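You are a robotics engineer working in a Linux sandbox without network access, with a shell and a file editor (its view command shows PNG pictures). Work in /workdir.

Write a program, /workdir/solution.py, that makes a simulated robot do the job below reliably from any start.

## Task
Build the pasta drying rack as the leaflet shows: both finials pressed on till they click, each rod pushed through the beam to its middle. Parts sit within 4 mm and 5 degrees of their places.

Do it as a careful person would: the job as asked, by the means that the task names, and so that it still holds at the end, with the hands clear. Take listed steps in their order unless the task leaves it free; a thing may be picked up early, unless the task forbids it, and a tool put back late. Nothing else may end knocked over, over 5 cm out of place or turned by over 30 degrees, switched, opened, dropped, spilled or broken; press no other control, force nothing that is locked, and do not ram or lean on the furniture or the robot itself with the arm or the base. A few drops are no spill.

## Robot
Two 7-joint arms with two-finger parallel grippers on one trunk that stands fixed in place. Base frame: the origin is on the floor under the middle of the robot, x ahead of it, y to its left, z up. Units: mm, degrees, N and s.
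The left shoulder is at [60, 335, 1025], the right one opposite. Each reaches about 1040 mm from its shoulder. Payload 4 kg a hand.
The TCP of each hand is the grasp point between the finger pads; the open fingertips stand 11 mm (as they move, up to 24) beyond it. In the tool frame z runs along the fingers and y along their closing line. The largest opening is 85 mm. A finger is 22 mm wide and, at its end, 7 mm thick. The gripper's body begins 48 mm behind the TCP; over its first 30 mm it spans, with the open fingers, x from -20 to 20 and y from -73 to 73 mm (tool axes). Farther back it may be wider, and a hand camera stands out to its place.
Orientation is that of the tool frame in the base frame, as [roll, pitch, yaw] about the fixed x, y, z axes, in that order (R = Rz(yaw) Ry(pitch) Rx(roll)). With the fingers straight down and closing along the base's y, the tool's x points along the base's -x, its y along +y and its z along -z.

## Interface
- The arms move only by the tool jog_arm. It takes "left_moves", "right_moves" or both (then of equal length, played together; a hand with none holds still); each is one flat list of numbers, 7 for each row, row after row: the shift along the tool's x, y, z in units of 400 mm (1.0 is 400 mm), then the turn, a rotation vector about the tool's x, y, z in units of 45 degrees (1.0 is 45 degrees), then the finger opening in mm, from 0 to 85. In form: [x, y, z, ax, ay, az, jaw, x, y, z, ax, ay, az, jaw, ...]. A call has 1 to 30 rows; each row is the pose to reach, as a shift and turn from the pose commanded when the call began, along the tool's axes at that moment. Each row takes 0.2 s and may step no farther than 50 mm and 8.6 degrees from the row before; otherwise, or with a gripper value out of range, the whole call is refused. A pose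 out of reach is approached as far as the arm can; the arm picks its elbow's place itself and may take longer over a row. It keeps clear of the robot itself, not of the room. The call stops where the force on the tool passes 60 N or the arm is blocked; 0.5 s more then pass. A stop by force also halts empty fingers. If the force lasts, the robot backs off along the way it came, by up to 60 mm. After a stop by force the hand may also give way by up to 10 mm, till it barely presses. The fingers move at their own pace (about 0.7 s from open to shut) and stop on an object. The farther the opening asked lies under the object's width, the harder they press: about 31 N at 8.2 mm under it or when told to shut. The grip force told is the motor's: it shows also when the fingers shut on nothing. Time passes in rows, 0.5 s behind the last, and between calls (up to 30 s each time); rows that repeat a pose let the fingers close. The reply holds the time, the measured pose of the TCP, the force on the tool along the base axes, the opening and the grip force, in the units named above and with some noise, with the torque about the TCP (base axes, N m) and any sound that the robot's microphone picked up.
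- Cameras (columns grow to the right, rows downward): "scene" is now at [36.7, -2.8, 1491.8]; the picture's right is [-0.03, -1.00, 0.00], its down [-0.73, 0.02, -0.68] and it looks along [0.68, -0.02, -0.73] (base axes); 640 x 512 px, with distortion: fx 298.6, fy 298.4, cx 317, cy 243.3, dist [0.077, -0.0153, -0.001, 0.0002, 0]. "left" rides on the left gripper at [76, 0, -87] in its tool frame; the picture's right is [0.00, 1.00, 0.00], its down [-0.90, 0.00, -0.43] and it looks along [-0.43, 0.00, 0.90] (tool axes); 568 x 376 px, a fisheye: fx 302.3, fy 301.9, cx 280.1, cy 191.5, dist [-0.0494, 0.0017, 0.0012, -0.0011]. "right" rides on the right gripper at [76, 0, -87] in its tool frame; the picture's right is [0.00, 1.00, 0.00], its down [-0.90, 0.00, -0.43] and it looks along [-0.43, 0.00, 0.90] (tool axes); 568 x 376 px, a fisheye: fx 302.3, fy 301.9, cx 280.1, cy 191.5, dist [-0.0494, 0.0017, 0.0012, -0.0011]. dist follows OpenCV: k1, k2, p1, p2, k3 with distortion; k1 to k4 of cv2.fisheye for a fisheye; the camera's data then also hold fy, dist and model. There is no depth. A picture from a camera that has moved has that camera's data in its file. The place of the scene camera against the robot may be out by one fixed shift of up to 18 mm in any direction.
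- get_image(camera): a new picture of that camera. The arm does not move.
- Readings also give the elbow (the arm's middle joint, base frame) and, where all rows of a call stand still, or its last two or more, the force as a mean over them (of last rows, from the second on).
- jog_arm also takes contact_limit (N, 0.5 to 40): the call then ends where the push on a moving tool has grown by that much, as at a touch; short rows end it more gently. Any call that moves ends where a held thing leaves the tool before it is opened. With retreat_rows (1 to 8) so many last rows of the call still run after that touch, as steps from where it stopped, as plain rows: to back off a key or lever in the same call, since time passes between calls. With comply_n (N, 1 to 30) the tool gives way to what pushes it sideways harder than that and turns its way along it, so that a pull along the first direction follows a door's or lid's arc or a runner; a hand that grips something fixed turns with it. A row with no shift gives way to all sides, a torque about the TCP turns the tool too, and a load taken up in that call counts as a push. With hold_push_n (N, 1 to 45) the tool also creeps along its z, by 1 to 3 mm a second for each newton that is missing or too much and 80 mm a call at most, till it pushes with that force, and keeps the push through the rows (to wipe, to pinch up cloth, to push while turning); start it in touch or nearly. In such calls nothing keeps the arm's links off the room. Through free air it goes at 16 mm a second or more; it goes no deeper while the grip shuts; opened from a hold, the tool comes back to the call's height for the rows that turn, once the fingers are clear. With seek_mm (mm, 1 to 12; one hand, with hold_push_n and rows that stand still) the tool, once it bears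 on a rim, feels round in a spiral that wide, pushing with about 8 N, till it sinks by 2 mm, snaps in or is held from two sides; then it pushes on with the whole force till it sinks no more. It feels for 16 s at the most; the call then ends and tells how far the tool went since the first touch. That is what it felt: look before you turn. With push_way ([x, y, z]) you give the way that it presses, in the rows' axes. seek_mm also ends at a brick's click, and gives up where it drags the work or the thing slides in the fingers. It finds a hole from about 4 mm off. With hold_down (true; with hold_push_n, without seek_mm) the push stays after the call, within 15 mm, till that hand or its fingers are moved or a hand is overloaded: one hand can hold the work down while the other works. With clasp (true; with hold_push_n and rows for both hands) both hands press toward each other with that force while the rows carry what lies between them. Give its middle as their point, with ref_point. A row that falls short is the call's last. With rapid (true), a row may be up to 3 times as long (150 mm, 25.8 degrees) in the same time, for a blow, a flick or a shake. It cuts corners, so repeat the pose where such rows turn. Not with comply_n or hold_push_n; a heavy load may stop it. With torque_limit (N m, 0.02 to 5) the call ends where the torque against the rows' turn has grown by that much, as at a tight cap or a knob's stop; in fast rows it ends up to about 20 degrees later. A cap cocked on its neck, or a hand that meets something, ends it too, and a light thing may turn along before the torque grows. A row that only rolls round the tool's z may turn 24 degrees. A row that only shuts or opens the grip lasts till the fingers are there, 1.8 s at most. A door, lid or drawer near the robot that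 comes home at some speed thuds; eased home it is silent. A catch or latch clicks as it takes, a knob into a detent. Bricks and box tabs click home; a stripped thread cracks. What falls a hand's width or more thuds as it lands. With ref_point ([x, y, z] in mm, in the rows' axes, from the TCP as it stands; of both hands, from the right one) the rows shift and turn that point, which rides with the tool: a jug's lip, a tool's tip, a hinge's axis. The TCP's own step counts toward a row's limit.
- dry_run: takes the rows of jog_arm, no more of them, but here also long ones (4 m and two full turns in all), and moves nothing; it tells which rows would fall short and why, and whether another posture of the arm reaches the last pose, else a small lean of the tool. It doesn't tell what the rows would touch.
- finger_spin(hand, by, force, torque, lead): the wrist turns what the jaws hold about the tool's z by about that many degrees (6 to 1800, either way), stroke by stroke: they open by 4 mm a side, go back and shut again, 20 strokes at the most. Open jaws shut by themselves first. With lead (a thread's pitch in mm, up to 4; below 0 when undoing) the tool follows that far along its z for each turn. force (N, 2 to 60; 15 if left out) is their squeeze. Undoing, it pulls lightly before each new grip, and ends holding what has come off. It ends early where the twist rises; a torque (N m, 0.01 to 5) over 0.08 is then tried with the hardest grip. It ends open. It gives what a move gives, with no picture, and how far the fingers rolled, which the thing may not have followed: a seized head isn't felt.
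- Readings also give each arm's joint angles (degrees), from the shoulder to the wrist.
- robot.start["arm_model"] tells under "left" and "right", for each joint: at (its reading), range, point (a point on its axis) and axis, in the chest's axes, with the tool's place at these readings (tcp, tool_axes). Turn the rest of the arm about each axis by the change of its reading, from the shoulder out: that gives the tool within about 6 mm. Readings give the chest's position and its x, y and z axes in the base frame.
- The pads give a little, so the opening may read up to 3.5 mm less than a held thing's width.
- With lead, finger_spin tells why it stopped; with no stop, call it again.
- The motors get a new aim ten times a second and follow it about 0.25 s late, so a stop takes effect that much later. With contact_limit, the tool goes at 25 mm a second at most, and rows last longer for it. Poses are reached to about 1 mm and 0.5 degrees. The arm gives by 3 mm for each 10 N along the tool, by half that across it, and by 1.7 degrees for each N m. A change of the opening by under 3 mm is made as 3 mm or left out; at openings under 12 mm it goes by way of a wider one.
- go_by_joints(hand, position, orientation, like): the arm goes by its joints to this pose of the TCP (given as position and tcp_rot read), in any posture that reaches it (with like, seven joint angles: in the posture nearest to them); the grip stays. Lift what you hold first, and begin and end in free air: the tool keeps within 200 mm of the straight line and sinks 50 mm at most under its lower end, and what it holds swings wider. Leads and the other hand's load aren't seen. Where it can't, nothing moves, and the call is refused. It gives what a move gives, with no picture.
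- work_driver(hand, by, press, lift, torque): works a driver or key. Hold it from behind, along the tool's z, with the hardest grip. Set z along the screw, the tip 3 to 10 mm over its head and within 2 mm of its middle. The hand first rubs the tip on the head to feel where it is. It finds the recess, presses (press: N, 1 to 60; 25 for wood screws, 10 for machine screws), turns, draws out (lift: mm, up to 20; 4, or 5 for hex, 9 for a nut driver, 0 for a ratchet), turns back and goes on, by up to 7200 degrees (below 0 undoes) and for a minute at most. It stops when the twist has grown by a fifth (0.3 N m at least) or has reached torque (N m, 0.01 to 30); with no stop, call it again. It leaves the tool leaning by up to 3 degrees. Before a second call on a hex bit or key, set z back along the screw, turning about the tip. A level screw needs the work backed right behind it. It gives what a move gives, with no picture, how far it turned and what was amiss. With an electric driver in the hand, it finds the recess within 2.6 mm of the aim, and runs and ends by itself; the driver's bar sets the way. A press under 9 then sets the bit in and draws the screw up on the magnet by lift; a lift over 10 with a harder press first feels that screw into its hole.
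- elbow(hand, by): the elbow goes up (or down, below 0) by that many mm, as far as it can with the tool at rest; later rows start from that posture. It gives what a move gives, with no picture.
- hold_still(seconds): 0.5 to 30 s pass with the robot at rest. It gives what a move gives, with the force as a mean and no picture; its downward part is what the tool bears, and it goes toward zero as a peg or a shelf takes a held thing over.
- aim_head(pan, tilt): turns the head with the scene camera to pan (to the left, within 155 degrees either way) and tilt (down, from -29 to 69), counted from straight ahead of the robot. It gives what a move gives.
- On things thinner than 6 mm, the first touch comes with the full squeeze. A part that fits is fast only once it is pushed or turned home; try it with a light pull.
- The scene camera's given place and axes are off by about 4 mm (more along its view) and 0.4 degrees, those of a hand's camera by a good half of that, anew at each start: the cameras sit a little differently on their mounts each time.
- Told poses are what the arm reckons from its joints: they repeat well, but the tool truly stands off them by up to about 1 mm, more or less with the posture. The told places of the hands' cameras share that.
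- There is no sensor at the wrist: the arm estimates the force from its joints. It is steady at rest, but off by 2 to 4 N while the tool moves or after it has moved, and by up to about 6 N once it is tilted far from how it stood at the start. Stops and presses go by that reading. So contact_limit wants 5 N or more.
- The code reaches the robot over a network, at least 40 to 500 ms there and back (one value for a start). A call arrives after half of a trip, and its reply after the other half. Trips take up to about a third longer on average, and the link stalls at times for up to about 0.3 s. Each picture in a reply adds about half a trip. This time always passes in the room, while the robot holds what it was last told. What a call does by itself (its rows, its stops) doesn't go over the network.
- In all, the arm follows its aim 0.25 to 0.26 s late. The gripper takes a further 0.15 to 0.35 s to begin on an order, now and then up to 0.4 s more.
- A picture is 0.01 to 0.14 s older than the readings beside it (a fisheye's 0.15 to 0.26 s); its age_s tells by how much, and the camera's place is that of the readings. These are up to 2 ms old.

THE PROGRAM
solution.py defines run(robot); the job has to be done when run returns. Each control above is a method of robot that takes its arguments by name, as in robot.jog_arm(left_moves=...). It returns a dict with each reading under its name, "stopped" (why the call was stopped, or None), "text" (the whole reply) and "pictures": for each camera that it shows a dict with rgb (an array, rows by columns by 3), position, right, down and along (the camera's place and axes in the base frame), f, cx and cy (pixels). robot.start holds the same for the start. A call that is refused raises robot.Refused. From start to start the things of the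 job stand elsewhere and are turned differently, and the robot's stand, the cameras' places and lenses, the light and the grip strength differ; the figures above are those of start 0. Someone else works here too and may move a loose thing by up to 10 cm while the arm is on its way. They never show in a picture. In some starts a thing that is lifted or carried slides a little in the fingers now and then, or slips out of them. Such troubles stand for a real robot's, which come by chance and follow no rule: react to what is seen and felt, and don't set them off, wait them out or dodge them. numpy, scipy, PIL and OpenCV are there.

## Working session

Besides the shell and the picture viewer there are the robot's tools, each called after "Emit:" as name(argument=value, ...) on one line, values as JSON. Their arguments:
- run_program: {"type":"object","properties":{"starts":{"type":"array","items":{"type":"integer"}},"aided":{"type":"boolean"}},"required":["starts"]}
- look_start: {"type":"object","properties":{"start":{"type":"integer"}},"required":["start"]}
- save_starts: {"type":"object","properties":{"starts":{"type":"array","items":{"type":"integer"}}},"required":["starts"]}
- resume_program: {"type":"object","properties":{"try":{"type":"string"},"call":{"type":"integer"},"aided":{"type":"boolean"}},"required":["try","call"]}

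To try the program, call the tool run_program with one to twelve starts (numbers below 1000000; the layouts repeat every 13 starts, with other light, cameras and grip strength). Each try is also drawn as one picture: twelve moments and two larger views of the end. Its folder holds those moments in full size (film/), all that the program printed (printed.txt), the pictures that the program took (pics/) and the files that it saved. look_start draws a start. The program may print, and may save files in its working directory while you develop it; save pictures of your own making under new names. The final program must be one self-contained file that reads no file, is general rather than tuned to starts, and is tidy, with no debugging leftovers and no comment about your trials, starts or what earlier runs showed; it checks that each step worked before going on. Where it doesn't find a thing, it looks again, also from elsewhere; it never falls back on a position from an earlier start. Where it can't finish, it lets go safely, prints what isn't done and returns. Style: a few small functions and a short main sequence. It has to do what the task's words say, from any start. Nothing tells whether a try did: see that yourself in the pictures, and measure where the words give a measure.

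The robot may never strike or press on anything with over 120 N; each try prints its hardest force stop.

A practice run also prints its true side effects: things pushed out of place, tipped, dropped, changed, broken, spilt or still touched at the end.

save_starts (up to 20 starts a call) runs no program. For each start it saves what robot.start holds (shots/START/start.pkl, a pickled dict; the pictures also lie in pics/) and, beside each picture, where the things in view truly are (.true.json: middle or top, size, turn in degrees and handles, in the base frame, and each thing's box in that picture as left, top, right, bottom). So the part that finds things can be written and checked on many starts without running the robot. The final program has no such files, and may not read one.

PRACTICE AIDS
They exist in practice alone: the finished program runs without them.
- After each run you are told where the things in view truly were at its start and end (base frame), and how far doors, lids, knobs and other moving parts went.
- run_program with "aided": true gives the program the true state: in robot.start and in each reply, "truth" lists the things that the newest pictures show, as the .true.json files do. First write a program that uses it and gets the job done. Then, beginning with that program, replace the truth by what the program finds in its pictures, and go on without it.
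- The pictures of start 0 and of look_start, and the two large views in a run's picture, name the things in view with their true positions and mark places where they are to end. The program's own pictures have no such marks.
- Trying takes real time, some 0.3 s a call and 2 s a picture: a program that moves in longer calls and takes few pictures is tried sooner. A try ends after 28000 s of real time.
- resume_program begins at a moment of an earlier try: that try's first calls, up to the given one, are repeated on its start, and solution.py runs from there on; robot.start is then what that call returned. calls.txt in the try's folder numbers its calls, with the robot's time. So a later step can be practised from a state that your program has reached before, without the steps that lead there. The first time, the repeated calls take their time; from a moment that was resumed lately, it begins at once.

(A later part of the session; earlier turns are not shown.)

View /workdir/pics/m1.png

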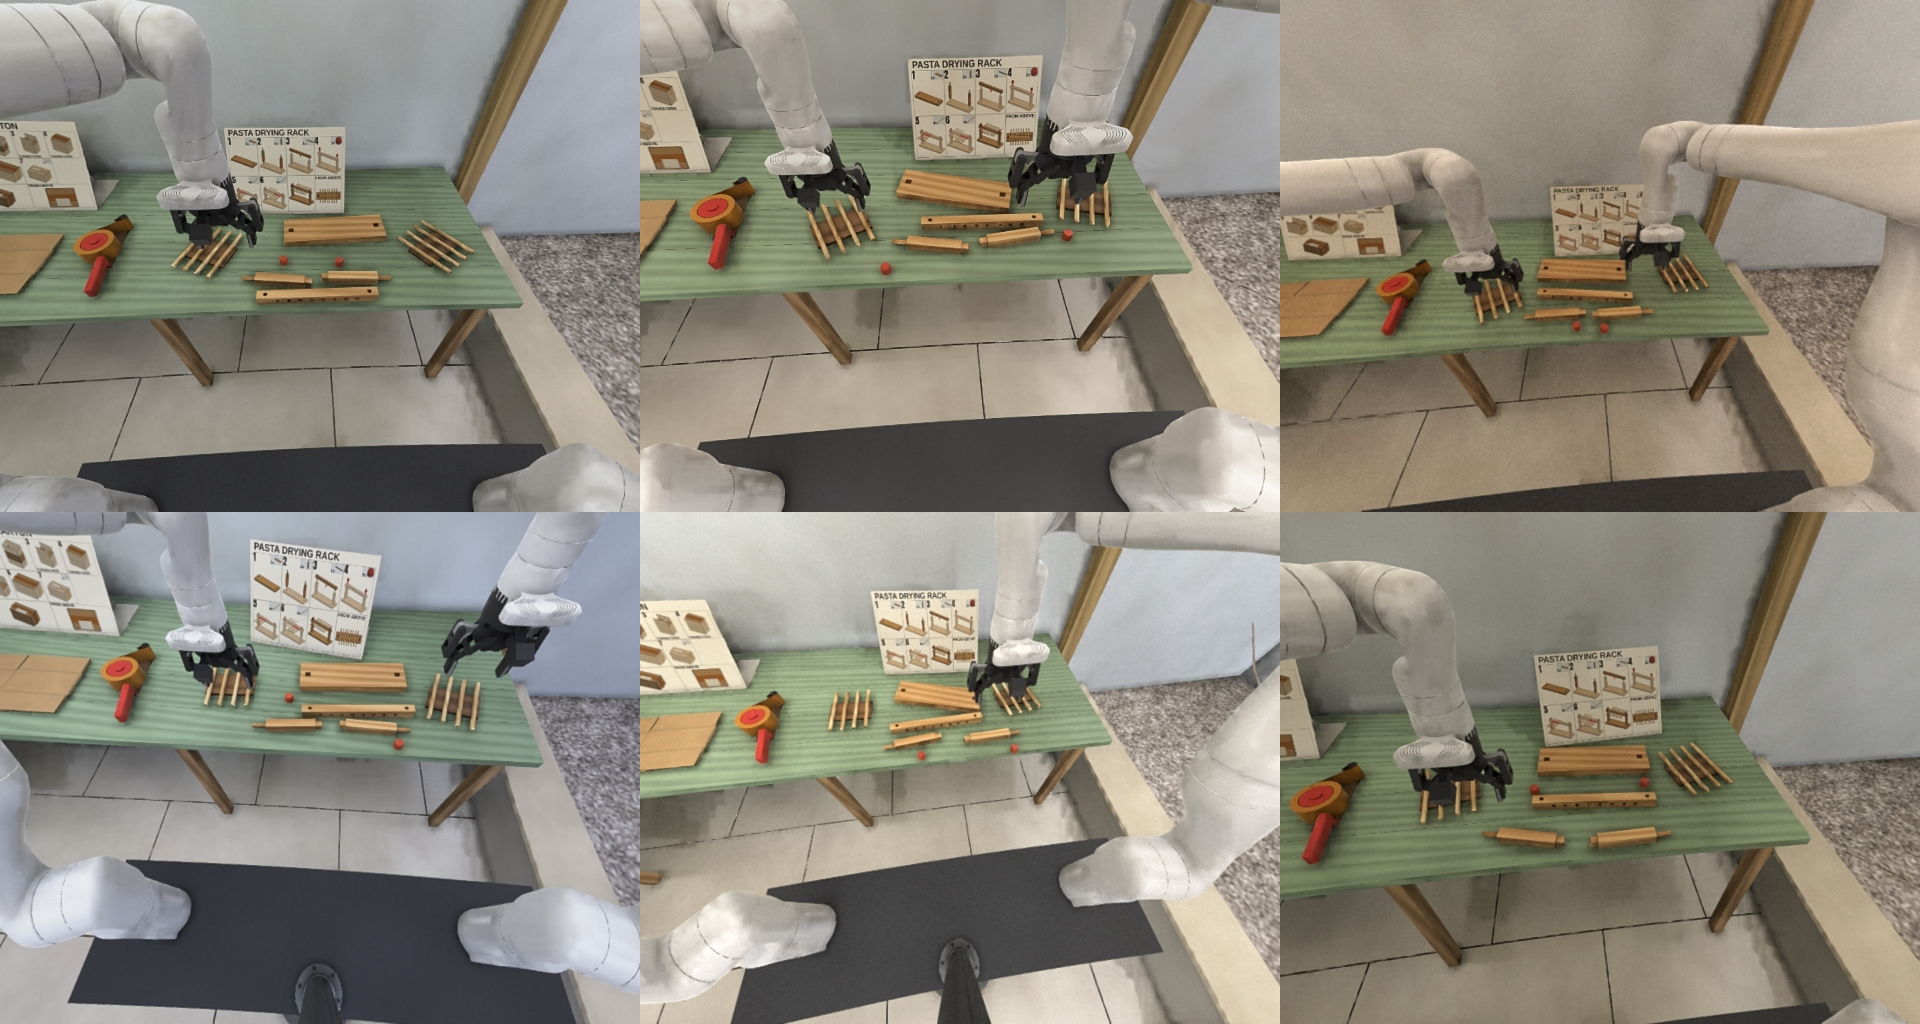

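View /workdir/pics/m2.png

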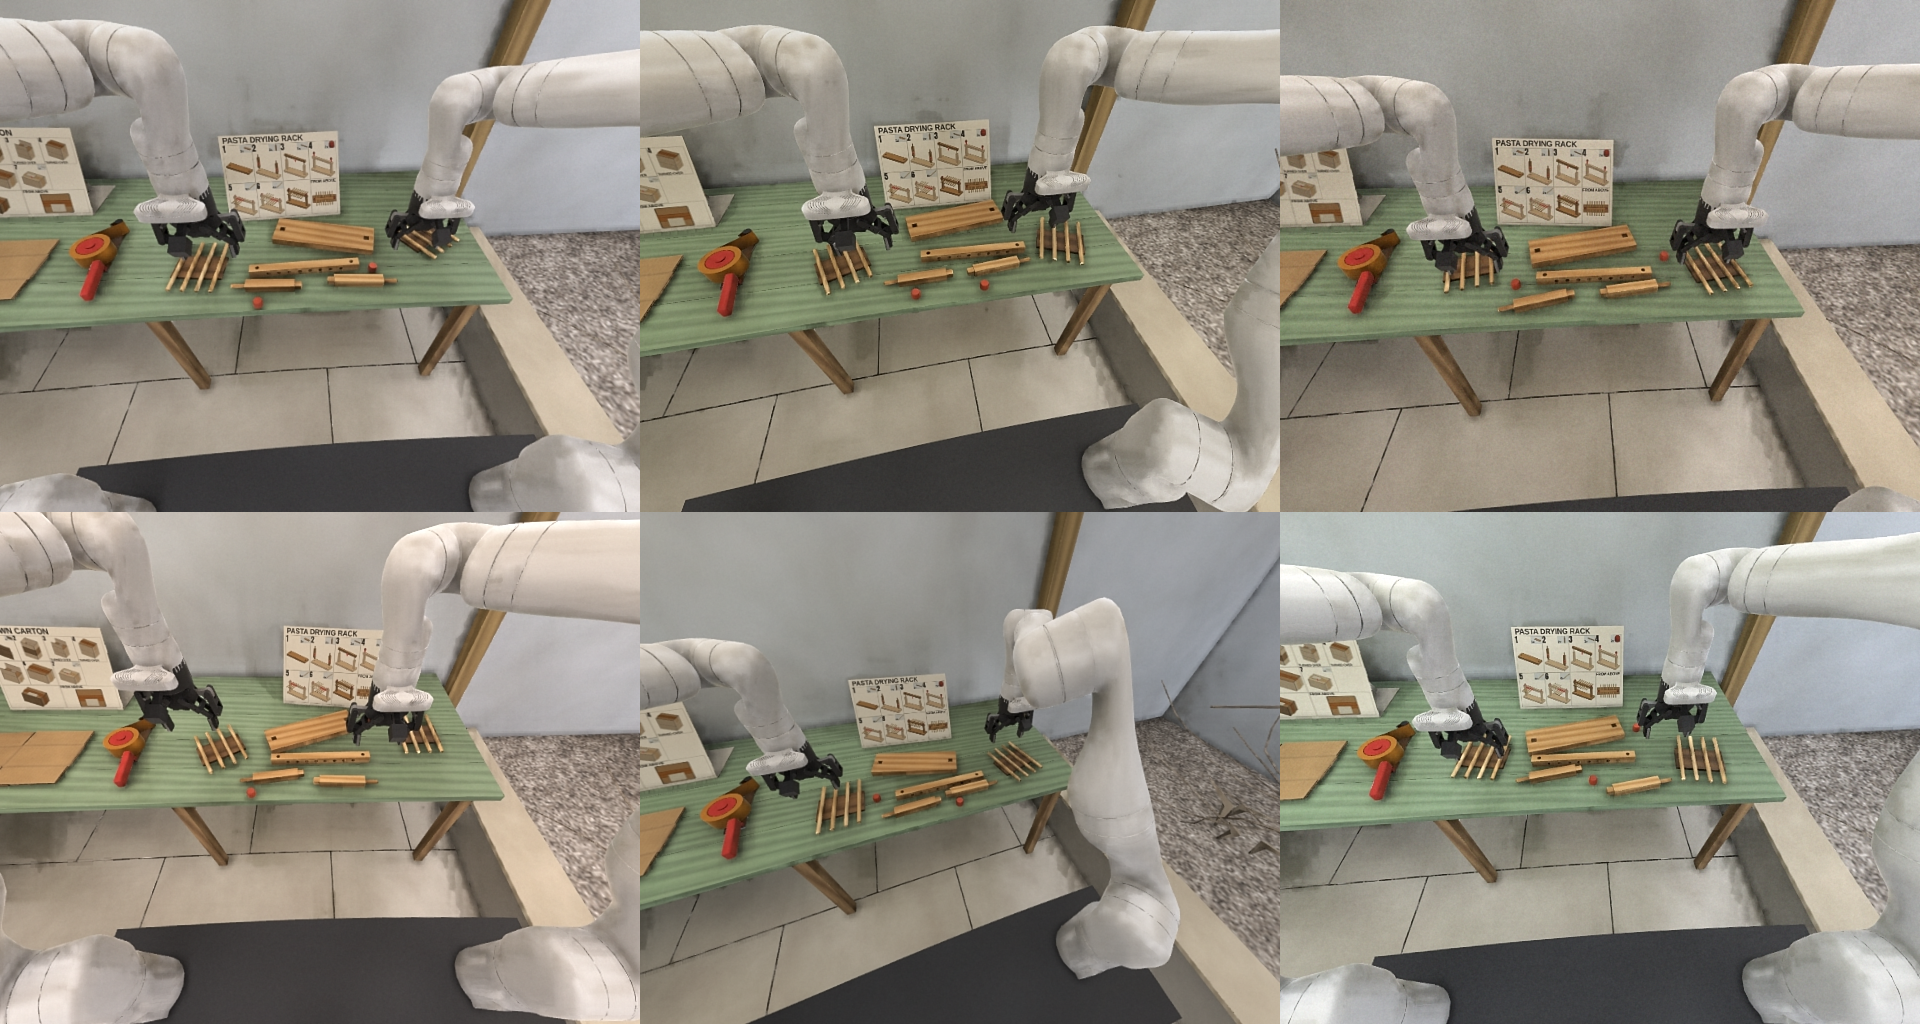

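View /workdir/pics/leaf.png

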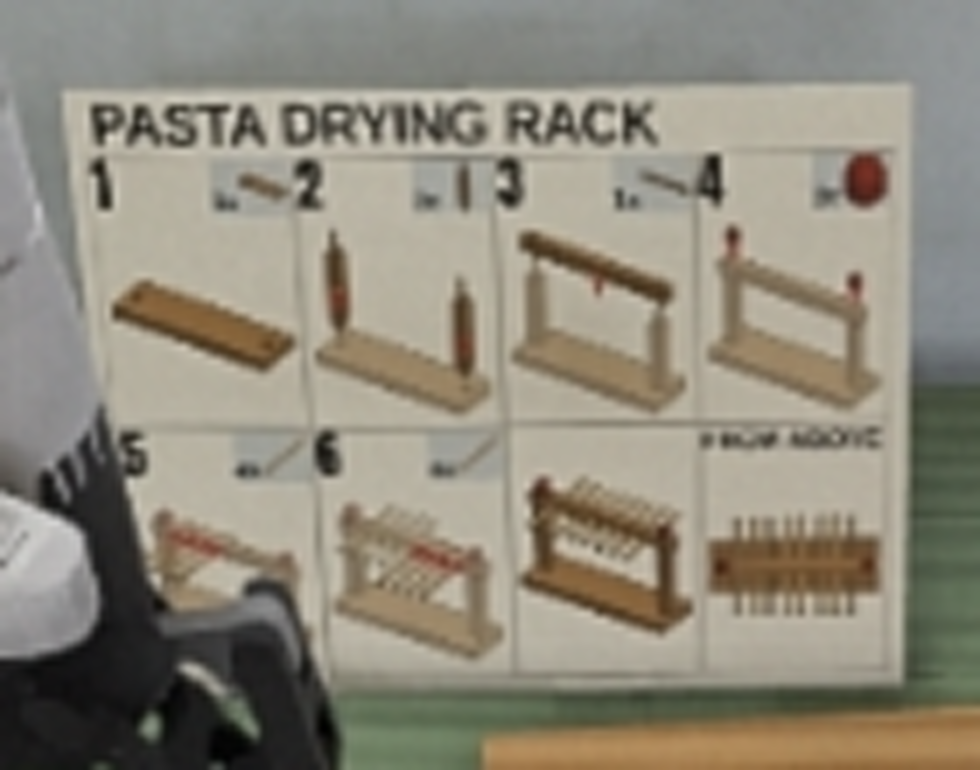

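Emit:
look_start(start=12)

```text
t: 0.0
left_position: [168.2, 662.5, 1064.2]
left_tcp_rot: [180.0, 0.0, 180.0]
left_force: [0.0, 0.0, 0.0]
left_wrist_torque: [0.0, 0.0, 0.0]
left_width: 85.2
left_finger_force: 0.1
left_joint angles: [-62.9, 5.7, 10.4, 97.2, -1.0, 77.2, -106.5]
left_elbow: [73.9, 370.1, 1443.1]
right_position: [370.9, 62.0, 1006.0]
right_tcp_rot: [180.0, 0.0, -180.0]
right_force: [0.0, 0.0, 0.0]
right_wrist_torque: [0.0, 0.0, 0.0]
right_width: 85.2
right_finger_force: 0.1
right_joint angles: [52.6, 27.8, 1.9, 77.2, -1.0, 75.0, 129.4]
right_elbow: [184.1, -177.0, 1397.0]
chest position: [0.0, -0.1, 1024.9]
chest axes: [[1.0, 0.0002, 0.0], [-0.0002, 1.0, 0.0], [0.0, 0.0, 1.0]]
head pan, tilt: [53.0, 47.7]
pictures: runs/002_start12/pics/000_scene.png, runs/002_start12/pics/000_right.png, runs/002_start12/pics/000_left.png
```

```bash
cd /workdir; python3 -c "
import pickle
for s in (12,1,7):
  d=pickle.load(open(f'shots/{s}/start.pkl','rb'))
  print(d['text'])
  for c,p in d['pictures'].items():
    print(c,{k:v for k,v in p.items() if k!='rgb'}, p['rgb'].shape,p['rgb'].dtype)
"; pip list 2>/dev/null | head -50
```

```text
t: 0.0
left_position: [168.2, 662.5, 1064.2]
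left_tcp_rot: [180.0, 0.0, 180.0]
left_force: [0.0, 0.0, 0.0]
left_wrist_torque: [0.0, 0.0, 0.0]
left_width: 85.2
left_finger_force: 0.1
left_joint angles: [-62.9, 5.7, 10.4, 97.2, -1.0, 77.2, -106.5]
left_elbow: [73.9, 370.1, 1443.1]
right_position: [370.9, 62.0, 1006.0]
right_tcp_rot: [180.0, 0.0, -180.0]
right_force: [0.0, 0.0, 0.0]
right_wrist_torque: [0.0, 0.0, 0.0]
right_width: 85.2
right_finger_force: 0.1
right_joint angles: [52.6, 27.8, 1.9, 77.2, -1.0, 75.0, 129.4]
right_elbow: [184.1, -177.0, 1397.0]
chest position: [0.0, -0.1, 1024.9]
chest axes: [[1.0, 0.0002, 0.0], [-0.0002, 1.0, 0.0], [0.0, 0.0, 1.0]]
head pan, tilt: [53.0, 47.7]
scene {'position': array([-6.0000e-01,  7.3400e+01,  1.4909e+03]), 'right': array([ 0.7984, -0.6021,  0.    ]), 'down': array([-0.4453, -0.5905, -0.673 ]), 'along': array([ 0.4053,  0.5373, -0.7396]), 'f': 257.4, 'cx': 317.0, 'cy': 243.3, 'fy': 257.1, 'dist': array([ 0.077 , -0.0153, -0.001 ,  0.0002,  0.    ]), 'model': 'radial', 'age_s': 0.041} (512, 640, 3) uint8
right {'position': array([ 296.4,   60.8, 1092.7]), 'right': array([-4.e-04,  1.e+00, -6.e-04]), 'down': array([9.036e-01, 6.000e-04, 4.283e-01]), 'along': array([ 4.283e-01, -4.000e-04, -9.036e-01]), 'f': 302.3, 'cx': 280.1, 'cy': 191.5, 'fy': 301.9, 'dist': array([-0.0494,  0.0017,  0.0012, -0.0011]), 'model': 'fisheye', 'age_s': 0.184} (376, 568, 3) uint8
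left {'position': array([  91.8,  662.6, 1151. ]), 'right': array([ 4.e-04,  1.e+00, -3.e-04]), 'down': array([ 9.034e-01, -1.000e-04,  4.287e-01]), 'along': array([ 4.287e-01, -4.000e-04, -9.034e-01]), 'f': 302.3, 'cx': 280.1, 'cy': 191.5, 'fy': 301.9, 'dist': array([-0.0494,  0.0017,  0.0012, -0.0011]), 'model': 'fisheye', 'age_s': 0.254} (376, 568, 3) uint8
t: 0.0
left_position: [505.4, 200.6, 1009.2]
left_tcp_rot: [-179.9, 0.1, -179.9]
left_force: [0.0, 0.0, 0.0]
left_wrist_torque: [0.0, 0.0, 0.0]
left_width: 85.3
left_finger_force: 0.0
left_joint angles: [-21.6, 38.8, -68.8, 83.1, 36.2, 82.3, 132.6]
left_elbow: [297.0, 433.9, 1356.1]
right_position: [420.0, -186.7, 1091.5]
right_tcp_rot: [179.9, 0.0, -179.9]
right_force: [0.0, 0.0, 0.0]
right_wrist_torque: [0.0, 0.0, 0.0]
right_width: 85.3
right_finger_force: 0.1
right_joint angles: [-21.6, 18.6, -59.6, 85.3, 16.0, 85.2, 142.1]
right_elbow: [177.2, -385.9, 1425.1]
chest position: [-0.0, -0.2, 1024.7]
chest axes: [[1.0, 0.0, 0.0], [0.0, 1.0, 0.0], [0.0, 0.0, 1.0]]
head pan, tilt: [-3.3, 52.2]
scene {'position': array([  30.6,   -5. , 1483.8]), 'right': array([-0.0579, -0.9983,  0.    ]), 'down': array([-0.7889,  0.0458, -0.6128]), 'along': array([ 0.6118, -0.0355, -0.7902]), 'f': 331.9, 'cx': 317.0, 'cy': 243.3, 'fy': 331.6, 'dist': array([ 0.077 , -0.0153, -0.001 ,  0.0002,  0.    ]), 'model': 'radial', 'age_s': 0.043} (512, 640, 3) uint8
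right {'position': array([ 344.1, -188.2, 1178.2]), 'right': array([-0.0013,  1.    ,  0.0025]), 'down': array([9.024e-01, 1.000e-04, 4.307e-01]), 'along': array([ 0.4307,  0.0027, -0.9024]), 'f': 302.3, 'cx': 280.1, 'cy': 191.5, 'fy': 301.9, 'dist': array([-0.0494,  0.0017,  0.0012, -0.0011]), 'model': 'fisheye', 'age_s': 0.247} (376, 568, 3) uint8
left {'position': array([ 429.4,  200.7, 1095.8]), 'right': array([-0.001,  1.   , -0.001]), 'down': array([0.9018, 0.0014, 0.4322]), 'along': array([ 4.321e-01, -5.000e-04, -9.018e-01]), 'f': 302.3, 'cx': 280.1, 'cy': 191.5, 'fy': 301.9, 'dist': array([-0.0494,  0.0017,  0.0012, -0.0011]), 'model': 'fisheye', 'age_s': 0.184} (376, 568, 3) uint8
t: 0.0
left_position: [450.8, 90.1, 1061.9]
left_tcp_rot: [180.0, 0.0, 179.9]
left_force: [0.0, 0.0, 0.0]
left_wrist_torque: [0.0, 0.0, 0.0]
left_width: 85.2
left_finger_force: 0.0
left_joint angles: [16.5, 22.3, -22.7, 77.5, 8.5, 81.9, 141.1]
left_elbow: [213.2, 291.1, 1415.1]
right_position: [470.8, -271.3, 1045.2]
right_tcp_rot: [180.0, 0.0, 179.9]
right_force: [0.0, 0.0, 0.0]
right_wrist_torque: [0.0, 0.0, 0.0]
right_width: 85.2
right_finger_force: 0.0
right_joint angles: [-37.2, 32.6, -75.1, 87.3, 31.5, 84.2, 141.2]
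right_elbow: [229.9, -472.0, 1382.8]
chest position: [-0.1, 0.1, 1024.8]
chest axes: [[1.0, -0.0004, 0.0], [0.0004, 1.0, 0.0], [0.0, 0.0, 1.0]]
head pan, tilt: [-9.8, 46.8]
scene {'position': array([  35.6,  -15.9, 1492.3]), 'right': array([-0.1709, -0.9853,  0.    ]), 'down': array([-0.7186,  0.1247, -0.6842]), 'along': array([ 0.6741, -0.1169, -0.7293]), 'f': 288.6, 'cx': 317.0, 'cy': 243.3, 'fy': 288.3, 'dist': array([ 0.077 , -0.0153, -0.001 ,  0.0002,  0.    ]), 'model': 'radial', 'age_s': 0.118} (512, 640, 3) uint8
right {'position': array([ 395.3, -272.4, 1132.1]), 'right': array([1.5e-03, 1.0e+00, 9.0e-04]), 'down': array([ 0.9026, -0.0018,  0.4306]), 'along': array([ 4.306e-01,  1.000e-04, -9.026e-01]), 'f': 302.3, 'cx': 280.1, 'cy': 191.5, 'fy': 301.9, 'dist': array([-0.0494,  0.0017,  0.0012, -0.0011]), 'model': 'fisheye', 'age_s': 0.229} (376, 568, 3) uint8
left {'position': array([ 374.9,   90.5, 1148.9]), 'right': array([1.4e-03, 1.0e+00, 2.0e-04]), 'down': array([ 0.9029, -0.0013,  0.4298]), 'along': array([ 4.298e-01, -4.000e-04, -9.029e-01]), 'f': 302.3, 'cx': 280.1, 'cy': 191.5, 'fy': 301.9, 'dist': array([-0.0494,  0.0017,  0.0012, -0.0011]), 'model': 'fisheye', 'age_s': 0.179} (376, 568, 3) uint8
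```

View /workdir/runs/002_start12/pics/000_scene.png

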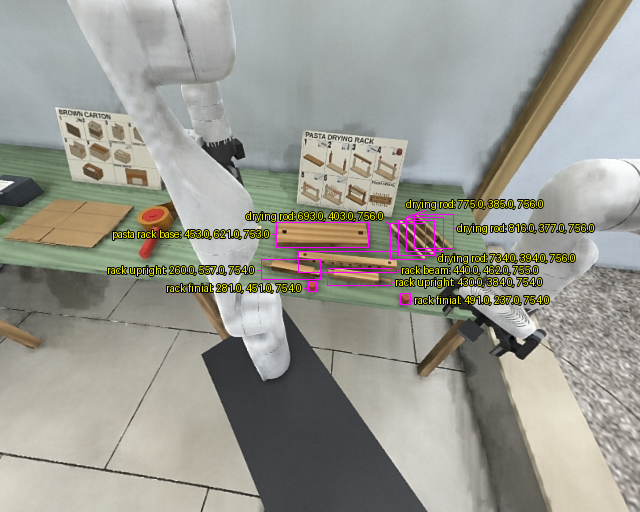

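```bash
mkdir -p /workdir/dev; cd /workdir; cat > dev/lib0.py <<'EOF'
import numpy as np, cv2, pickle, time
from scipy.spatial.transform import Rotation as Rot

def rpy(a): return Rot.from_euler('xyz', a, degrees=True).as_matrix()
def rv(v): return Rot.from_rotvec(np.radians(v)).as_matrix()
def unit(v): v=np.asarray(v,float); return v/np.linalg.norm(v)
def frame(z,x):
    z=unit(z); x=np.asarray(x,float); x=unit(x-z*(x@z)); return np.column_stack([x,np.cross(z,x),z])

class Bot:
    def __init__(s,robot):
        s.r=robot; s.last=robot.start; s.jaw={h:min(85,robot.start[h+'_width']) for h in ('left','right')}; s.n=0
    def pose(s,h): return np.array(s.last[h+'_position'],float), rpy(s.last[h+'_tcp_rot'])
    def rows(s,h,p,R,jaw=None,step=40,turn=8):
        p0,R0=s.pose(h)
        d=R0.T@(np.asarray(p,float)-p0); w=np.degrees(Rot.from_matrix(R0.T@R).as_rotvec())
        n=int(max(1,np.ceil(np.linalg.norm(d)/step),np.ceil(np.linalg.norm(w)/turn)))
        if jaw is not None: s.jaw[h]=jaw
        return [list(d*k/n/400)+list(w*k/n/45)+[s.jaw[h]] for k in range(1,n+1)]
    def move(s,h,p,R=None,jaw=None,step=40,turn=8,hold=0,**kw):
        if R is None: R=s.pose(h)[1]
        while True:
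            rows=s.rows(h,p,R,jaw,step,turn); rows+= [rows[-1]]*hold
            s.last=s.r.jog_arm(**{h+'_moves':[float(v) for r in rows[:30] for v in r]},**kw)
            if len(rows)<=30 or s.last['stopped']: return s.last
    def call(s,name,**kw):
        s.last=getattr(s.r,name)(**kw); return s.last
    def snap(s,c,tag):
        r=s.r.get_image(camera=c)
        pickle.dump(r,open(f'{tag}.pkl','wb'))
        return r
EOF
cat > dev/e1.py <<'EOF'
def run(robot):
    b=Bot(robot)
    print(dir(robot))
    print(robot.start.get('truth'))
    D=frame([0,0,-1],[-1,0,0])
    r=b.move('left',[584,108,900],D); print(r['text']); print(r.keys(), r['pictures'].keys() if 'pictures' in r else None)
    r=b.snap('left','up_l'); print(r['text']); print(r.keys())
    r=b.move('left',[584,108,830],D); b.snap('left','up_l2')
    r=b.move('left',[510,108,830],D); b.snap('left','beam_l')
    r=b.move('left',[510,0,830],D); b.snap('left','beam_m')
    r=b.move('left',[660,90,830],D); b.snap('left','fin')
    r=b.move('left',[700,340,860],D); b.snap('left','rods')
    T=frame([0.5,0,-1],[-1,0,0])
    r=b.move('left',[740,60,860],T); print(r['text']); b.snap('left','base')
    r=b.move('left',[480,0,900],D)
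    T=frame([0.5,0,-1],[-1,0,0])
    r=b.move('left',[470,0,800],T); print(r['text']); b.snap('left','beam_side')
    r=b.move('left',[600,0,960],T)
    T=frame([1,-.3,-0.9],[-1,0,0])
    r=b.move('left',[850,-40,900],T); print(r['text']); b.snap('left','leaf')
    rows=b.rows('left',[1200,0,900],T)
    r=robot.dry_run(left_moves=[float(v) for v in rows[-1]]); print(r)
    r=robot.dry_run(left_moves=[float(v) for x in rows for v in x]); print(r)
    r=b.snap('scene','scene')
EOF
cat dev/lib0.py dev/e1.py > solution.py
```

```text
(no output)
```

Emit:
run_program(starts=[0], aided=true)

```text
start 0: the program ran to its end; ended at 23 s after 23 calls; force stops 0; side effects: none; picture: runs/003_start0/film.png
truly, at the start (base frame, mm): pasta rack base middle [794.0, -82.0, 753.0], turned -87.0 degrees; rack upright middle [584.0, 108.0, 754.0], turned -97.0 degrees; rack upright middle [584.0, -137.0, 754.0], turned -92.0 degrees; rack beam middle [523.0, -15.0, 755.0], turned 90.0 degrees; drying rod middle [739.0, 395.0, 756.0], turned -112.0 degrees; drying rod middle [723.0, 357.0, 756.0], turned -112.0 degrees; drying rod middle [707.0, 318.0, 756.0], turned -112.0 degrees; drying rod middle [691.0, 279.0, 756.0], turned -112.0 degrees; drying rod middle [670.0, -365.0, 756.0], turned -51.0 degrees; drying rod middle [696.0, -397.0, 756.0], turned -51.0 degrees; drying rod middle [723.0, -430.0, 756.0], turned -51.0 degrees; drying rod middle [749.0, -463.0, 756.0], turned -51.0 degrees; rack finial middle [662.0, 90.0, 754.0], turned -144.0 degrees; rack finial middle [649.0, -89.0, 754.0], turned -161.0 degrees
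truly, at the end (base frame, mm): pasta rack base middle [794.0, -82.0, 753.0], turned -87.0 degrees; rack upright middle [584.0, 108.0, 754.0], turned -97.0 degrees; rack upright middle [584.0, -137.0, 754.0], turned -92.0 degrees; rack beam middle [523.0, -15.0, 755.0], turned 90.0 degrees; drying rod middle [739.0, 395.0, 756.0], turned -112.0 degrees; drying rod middle [723.0, 357.0, 756.0], turned -112.0 degrees; drying rod middle [707.0, 318.0, 756.0], turned -112.0 degrees; drying rod middle [691.0, 279.0, 756.0], turned -112.0 degrees; drying rod middle [670.0, -365.0, 756.0], turned -51.0 degrees; drying rod middle [696.0, -397.0, 756.0], turned -51.0 degrees; drying rod middle [723.0, -430.0, 756.0], turned -51.0 degrees; drying rod middle [749.0, -463.0, 756.0], turned -51.0 degrees; rack finial middle [662.0, 90.0, 754.0], turned -144.0 degrees; rack finial middle [649.0, -89.0, 754.0], turned -161.0 degrees; pasta rack leaflet middle [997.0, 79.0, 873.0], turned -91.0 degrees; rod rest middle [710.0, -414.0, 746.0], turned -51.0 degrees
ould fall short': 'row 3, 4, 5, 6, 7, 8, 9 (row 3: joint 4 at its end (1 is at the shoulder); short by 10.0 mm and 0.0 degrees; no clear posture reaches the last pose from here)', 'truth': [{'name': 'pasta rack base', 'centre': [794.0, -82.0, 753.0], 'size': [350.0, 110.0, 27.0], 'yaw': -87.0, 'tilt': 0, 'foot_top_z': [740.0, 767.0]}, {'name': 'rack upright', 'centre': [584.0, 108.0, 754.0], 'size': [28.0, 28.0, 215.0], 'yaw': -97.0, 'tilt': 90, 'foot_top_z': [740.0, 768.0]}, {'name': 'rack upright', 'centre': [584.0, -137.0, 754.0], 'size': [28.0, 28.0, 215.0], 'yaw': -92.0, 'tilt': 90, 'foot_top_z': [740.0, 768.0]}, {'name': 'rack beam', 'centre': [523.0, -15.0, 755.0], 'size': [350.0, 28.0, 30.0], 'yaw': 90.0, 'tilt': 0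, 'foot_top_z': [740.0, 770.0]}, {'name': 'drying rod', 'centre': [739.0, 395.0, 756.0], 'size': [12.0, 12.0, 200.0], 'yaw': -112.0, 'tilt': 90, 'foot_top_z': [750.0, 762.0]}, {'name': 'drying rod', 'centre': [723.0, 357.0, 756.0], 'size': [12.0, 12.0, 200.0], 'yaw': -112.0, 'tilt': 90, 'foot_top_z': [750.0, 762.0]}, {'name': 'drying rod', 'centre': [707.0, 318.0, 756.0], 'size': [12.0, 12.0, 200.0], 'yaw': -112.0, 'tilt': 90, 'foot_top_z': [750.0, 762.0]}, {'name': 'drying rod', 'centre': [691.0, 279.0, 756.0], 'size': [12.0, 12.0, 200.0], 'yaw': -112.0, 'tilt': 90, 'foot_top_z': [750.0, 762.0]}, {'name': 'drying rod', 'centre': [670.0, -365.0, 756.0], 'size': [12.0, 12.0, 200.0], 'yaw': -51.0, 'tilt': 90, 'foot_top_z': [750.0, 762.0]}, {'name': 'drying rod', 'centre': [696.0, -397.0, 756.0], 'size': [12.0, 12.0, 200.0], 'yaw': -51.0, 'tilt': 90, 'foot_top_z': [750.0, 762.0]}, {'name': 'drying rod', 'centre': [723.0, -430.0, 756.0], 'size': [12.0, 12.0, 200.0], 'yaw': -51.0, 'tilt': 90, 'foot_top_z': [750.0, 762.0]}, {'name': 'drying rod', 'centre': [749.0, -463.0, 756.0], 'size': [12.0, 12.0, 200.0], 'yaw': -51.0, 'tilt': 90, 'foot_top_z': [750.0, 762.0]}, {'name': 'rack finial', 'centre': [662.0, 90.0, 754.0], 'size': [28.0, 28.0, 28.0], 'yaw': -144.0, 'tilt': 0, 'foot_top_z': [740.0, 767.0]}, {'name': 'rack finial', 'centre': [649.0, -89.0, 754.0], 'size': [28.0, 28.0, 28.0], 'yaw': -161.0, 'tilt': 0, 'foot_top_z': [740.0, 767.0]}, {'name': 'pasta rack leaflet', 'centre': [997.0, 79.0, 873.0], 'size': [420.0, 193.0, 265.0], 'yaw': -91.0, 'tilt': 0, 'foot_top_z': [740.0, 1005.0]}, {'name': 'rod rest', 'centre': [710.0, -414.0, 746.0], 'size': [158.0, 90.0, 13.0], 'yaw': -51.0, 'tilt': 0, 'foot_top_z': [740.0, 753.0]}], 'pictures': {}}
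```

```bash
cd /workdir/runs/003_start0; ls . pics; cat calls.txt | cut -c1-200; grep -v "^\[{" printed.txt | cut -c1-700 | head -150
```

```text
.:
base.pkl
beam_l.pkl
beam_m.pkl
beam_side.pkl
calls.txt
film
film.png
fin.pkl
leaf.pkl
pics
printed.txt
rods.pkl
scene.pkl
solution.py
up_l.pkl
up_l2.pkl

pics:
000_left.json
000_left.png
000_right.json
000_right.png
000_scene.json
000_scene.png
002_left.json
002_left.png
004_left.json
004_left.png
007_left.json
007_left.png
009_left.json
009_left.png
011_left.json
011_left.png
013_left.json
013_left.png
016_left.json
016_left.png
020_left.json
020_left.png
024_left.json
024_left.png
027_scene.json
027_scene.png
1 2.7 s jog_arm
2 2.8 s get_image
3 4.5 s jog_arm
4 4.6 s get_image
5 5.6 s jog_arm
6 5.6 s get_image
7 6.8 s jog_arm
8 6.9 s get_image
9 8.5 s jog_arm
10 8.5 s get_image
11 10.5 s jog_arm
12 10.6 s get_image
13 13.5 s jog_arm
14 13.6 s get_image
15 16.3 s jog_arm
16 18.1 s jog_arm
17 18.1 s get_image
18 20.6 s jog_arm
19 22.6 s jog_arm
20 22.7 s get_image
21 22.8 s dry_run
22 22.8 s dry_run
23 22.9 s get_image
['Refused', '__class__', '__copy__', '__deepcopy__', '__delattr__', '__dict__', '__dir__', '__doc__', '__eq__', '__firstlineno__', '__format__', '__ge__', '__getattr__', '__getattribute__', '__getstate__', '__gt__', '__hash__', '__init__', '__init_subclass__', '__le__', '__lt__', '__module__', '__ne__', '__new__', '__reduce__', '__reduce_ex__', '__repr__', '__setattr__', '__sizeof__', '__static_attributes__', '__str__', '__subclasshook__', '__weakref__', '_answer', '_n', 'start']
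t: 2.7
left_position: [583.7, 107.8, 901.0]
left_tcp_rot: [-179.9, 0.0, 180.0]
left_force: [-0.5, 0.7, -0.3]
left_wrist_torque: [-0.15, 0.04, 0.02]
left_width: 85.3
left_finger_force: 0.0
left_joint angles: [11.0, 44.3, -23.2, 71.2, 17.2, 67.8, 145.2]
left_elbow: [347.9, 280.0, 1328.1]
right_position: [301.1, -580.1, 1087.1]
right_tcp_rot: [180.0, 0.1, -180.0]
right_force: [0.1, 0.3, -0.1]
right_wrist_torque: [-0.05, 0.08, 0.06]
right_width: 85.3
right_finger_force: 0.1
right_joint angles: [-40.6, 4.8, 6.3, 93.9, -0.6, 81.3, -133.0]
right_elbow: [84.1, -357.1, 1443.8]
left joints allow a turn about the tool's z of: [50.0, -360.0]
chest position: [-0.1, 0.1, 1025.0]
chest axes: [[1.0, 0.0, 0.0], [0.0, 1.0, 0.0], [0.0, 0.0, 1.0]]
head pan, tilt: [-1.7, 47.1]
dict_keys(['stopped', 'text', 't', 'left_position', 'left_tcp_rot', 'left_force', 'left_wrist_torque', 'left_width', 'left_finger_force', 'left_joint angles', 'left_elbow', 'right_position', 'right_tcp_rot', 'right_force', 'right_wrist_torque', 'right_width', 'right_finger_force', 'right_joint angles', 'right_elbow', "left joints allow a turn about the tool's z of", 'chest position', 'chest axes', 'head pan, tilt', 'truth', 'pictures']) dict_keys([])
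taken
dict_keys(['stopped', 'text', 'taken', 'truth', 'pictures'])
t: 13.5
left_position: [741.1, 61.7, 860.0]
left_tcp_rot: [180.0, 26.5, -179.6]
left_force: [-1.0, -0.7, 2.0]
left_wrist_torque: [0.13, -0.11, 0.16]
left_width: 85.3
left_finger_force: 0.0
left_joint angles: [21.2, 52.2, -10.8, 66.5, 31.1, 41.3, 133.6]
left_elbow: [371.9, 215.1, 1282.9]
right_position: [301.1, -580.1, 1087.2]
right_tcp_rot: [180.0, 0.1, -180.0]
right_force: [0.5, 0.4, 0.0]
right_wrist_torque: [-0.09, 0.05, 0.0]
right_width: 85.3
right_finger_force: 0.1
right_joint angles: [-40.6, 4.8, 6.3, 93.9, -0.6, 81.3, -133.0]
right_elbow: [84.1, -356.9, 1444.0]
left joints allow a turn about the tool's z of: [50.0, -360.0]
chest position: [-0.1, 0.1, 1025.0]
chest axes: [[1.0, 0.0, 0.0], [0.0, 1.0, 0.0], [0.0, 0.0, 1.0]]
head pan, tilt: [-1.7, 47.1]
t: 18.1
left_position: [470.7, 0.1, 800.3]
left_tcp_rot: [179.9, 26.5, 180.0]
left_force: [-0.4, 0.0, 0.0]
left_wrist_torque: [0.11, 0.12, 0.15]
left_width: 85.3
left_finger_force: 0.1
left_joint angles: [58.8, 40.0, 12.4, 110.1, 43.2, 18.1, 89.6]
left_elbow: [205.1, 101.1, 1346.0]
right_position: [300.9, -580.2, 1087.2]
right_tcp_rot: [180.0, 0.1, -180.0]
right_force: [0.4, 0.1, -0.1]
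right_wrist_torque: [0.01, 0.07, -0.05]
right_width: 85.3
right_finger_force: 0.0
right_joint angles: [-40.6, 4.8, 6.3, 93.9, -0.6, 81.3, -133.0]
right_elbow: [84.1, -356.9, 1444.0]
left joints allow a turn about the tool's z of: [110.0, -360.0]
chest position: [-0.1, 0.1, 1025.0]
chest axes: [[1.0, 0.0, 0.0], [0.0, 1.0, 0.0], [0.0, 0.0, 1.0]]
head pan, tilt: [-1.7, 47.1]
t: 22.6
left_position: [850.5, -40.2, 900.7]
left_tcp_rot: [-154.1, 43.6, -161.2]
left_force: [-1.7, -0.1, 0.7]
left_wrist_torque: [0.21, 0.07, 0.12]
left_width: 85.3
left_finger_force: 0.1
left_joint angles: [27.7, 58.9, -1.0, 57.4, 33.3, 17.6, 116.2]
left_elbow: [381.0, 167.0, 1241.9]
right_position: [301.0, -580.1, 1087.3]
right_tcp_rot: [180.0, 0.1, -180.0]
right_force: [0.2, 0.3, -0.2]
right_wrist_torque: [-0.1, 0.04, -0.03]
right_width: 85.3
right_finger_force: 0.2
right_joint angles: [-40.6, 4.7, 6.3, 93.9, -0.6, 81.3, -133.0]
right_elbow: [82.8, -356.9, 1444.2]
left joints allow a turn about the tool's z of: [80.0, -360.0]
chest position: [-0.1, 0.1, 1025.0]
chest axes: [[1.0, 0.0, 0.0], [0.0, 1.0, 0.0], [0.0, 0.0, 1.0]]
head pan, tilt: [-1.7, 47.1]
{'stopped': None, 'text': 'left hand would fall short: row 1 (row 1: joint 4 at its end (1 is at the shoulder); short by 244.0 mm and 0.0 degrees; no clear posture reaches the last pose from here)', 'left hand would fall short': 'row 1 (row 1: joint 4 at its end (1 is at the shoulder); short by 244.0 mm and 0.0 degrees; no clear posture reaches the last pose from here)', 'truth': [{'name': 'pasta rack base', 'centre': [794.0, -82.0, 753.0], 'size': [350.0, 110.0, 27.0], 'yaw': -87.0, 'tilt': 0, 'foot_top_z': [740.0, 767.0]}, {'name': 'rack upright', 'centre': [584.0, 108.0, 754.0], 'size': [28.0, 28.0, 215.0], 'yaw': -97.0, 'tilt': 90, 'foot_top_z':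 [740.0, 768.0]}, {'name': 'rack upright', 
{'stopped': None, 'text': 'left hand would fall short: row 3, 4, 5, 6, 7, 8, 9 (row 3: joint 4 at its end (1 is at the shoulder); short by 10.0 mm and 0.0 degrees; no clear posture reaches the last pose from here)', 'left hand would fall short': 'row 3, 4, 5, 6, 7, 8, 9 (row 3: joint 4 at its end (1 is at the shoulder); short by 10.0 mm and 0.0 degrees; no clear posture reaches the last pose from here)', 'truth': [{'name': 'pasta rack base', 'centre': [794.0, -82.0, 753.0], 'size': [350.0, 110.0, 27.0], 'yaw': -87.0, 'tilt': 0, 'foot_top_z': [740.0, 767.0]}, {'name': 'rack upright', 'centre': [584.0, 108.0, 754.0], 'size': [28.0, 28.0, 215.0], 'yaw': -97.0, 'tilt': 90, 'foot_top_z': [740.0, 
```

```bash
cd /workdir; cat > dev/mont.py <<'EOF'
import sys,cv2,numpy as np
out=sys.argv[1]; cols=int(sys.argv[2]); sc=float(sys.argv[3]); fs=sys.argv[4:]
ims=[]
for f in fs:
    im=cv2.imread(f); im=cv2.resize(im,None,fx=sc,fy=sc,interpolation=cv2.INTER_CUBIC if sc>1 else cv2.INTER_AREA)
    cv2.putText(im,f.split('/')[-1],(5,15),0,0.5,(0,255,255),1); ims.append(im)
h=max(i.shape[0] for i in ims); w=max(i.shape[1] for i in ims)
rows=(len(ims)+cols-1)//cols
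M=np.zeros((rows*h,cols*w,3),np.uint8)
for k,i in enumerate(ims): M[k//cols*h:k//cols*h+i.shape[0],k%cols*w:k%cols*w+i.shape[1]]=i
cv2.imwrite(out,M)
EOF
P=runs/003_start0/pics; python3 dev/mont.py pics/a.png 2 1.6 $P/004_left.png $P/007_left.png $P/011_left.png $P/013_left.png;  python3 dev/mont.py pics/b.png 2 1.6 $P/016_left.png $P/020_left.png $P/024_left.png $P/009_left.png
```

```text
(no output)
```

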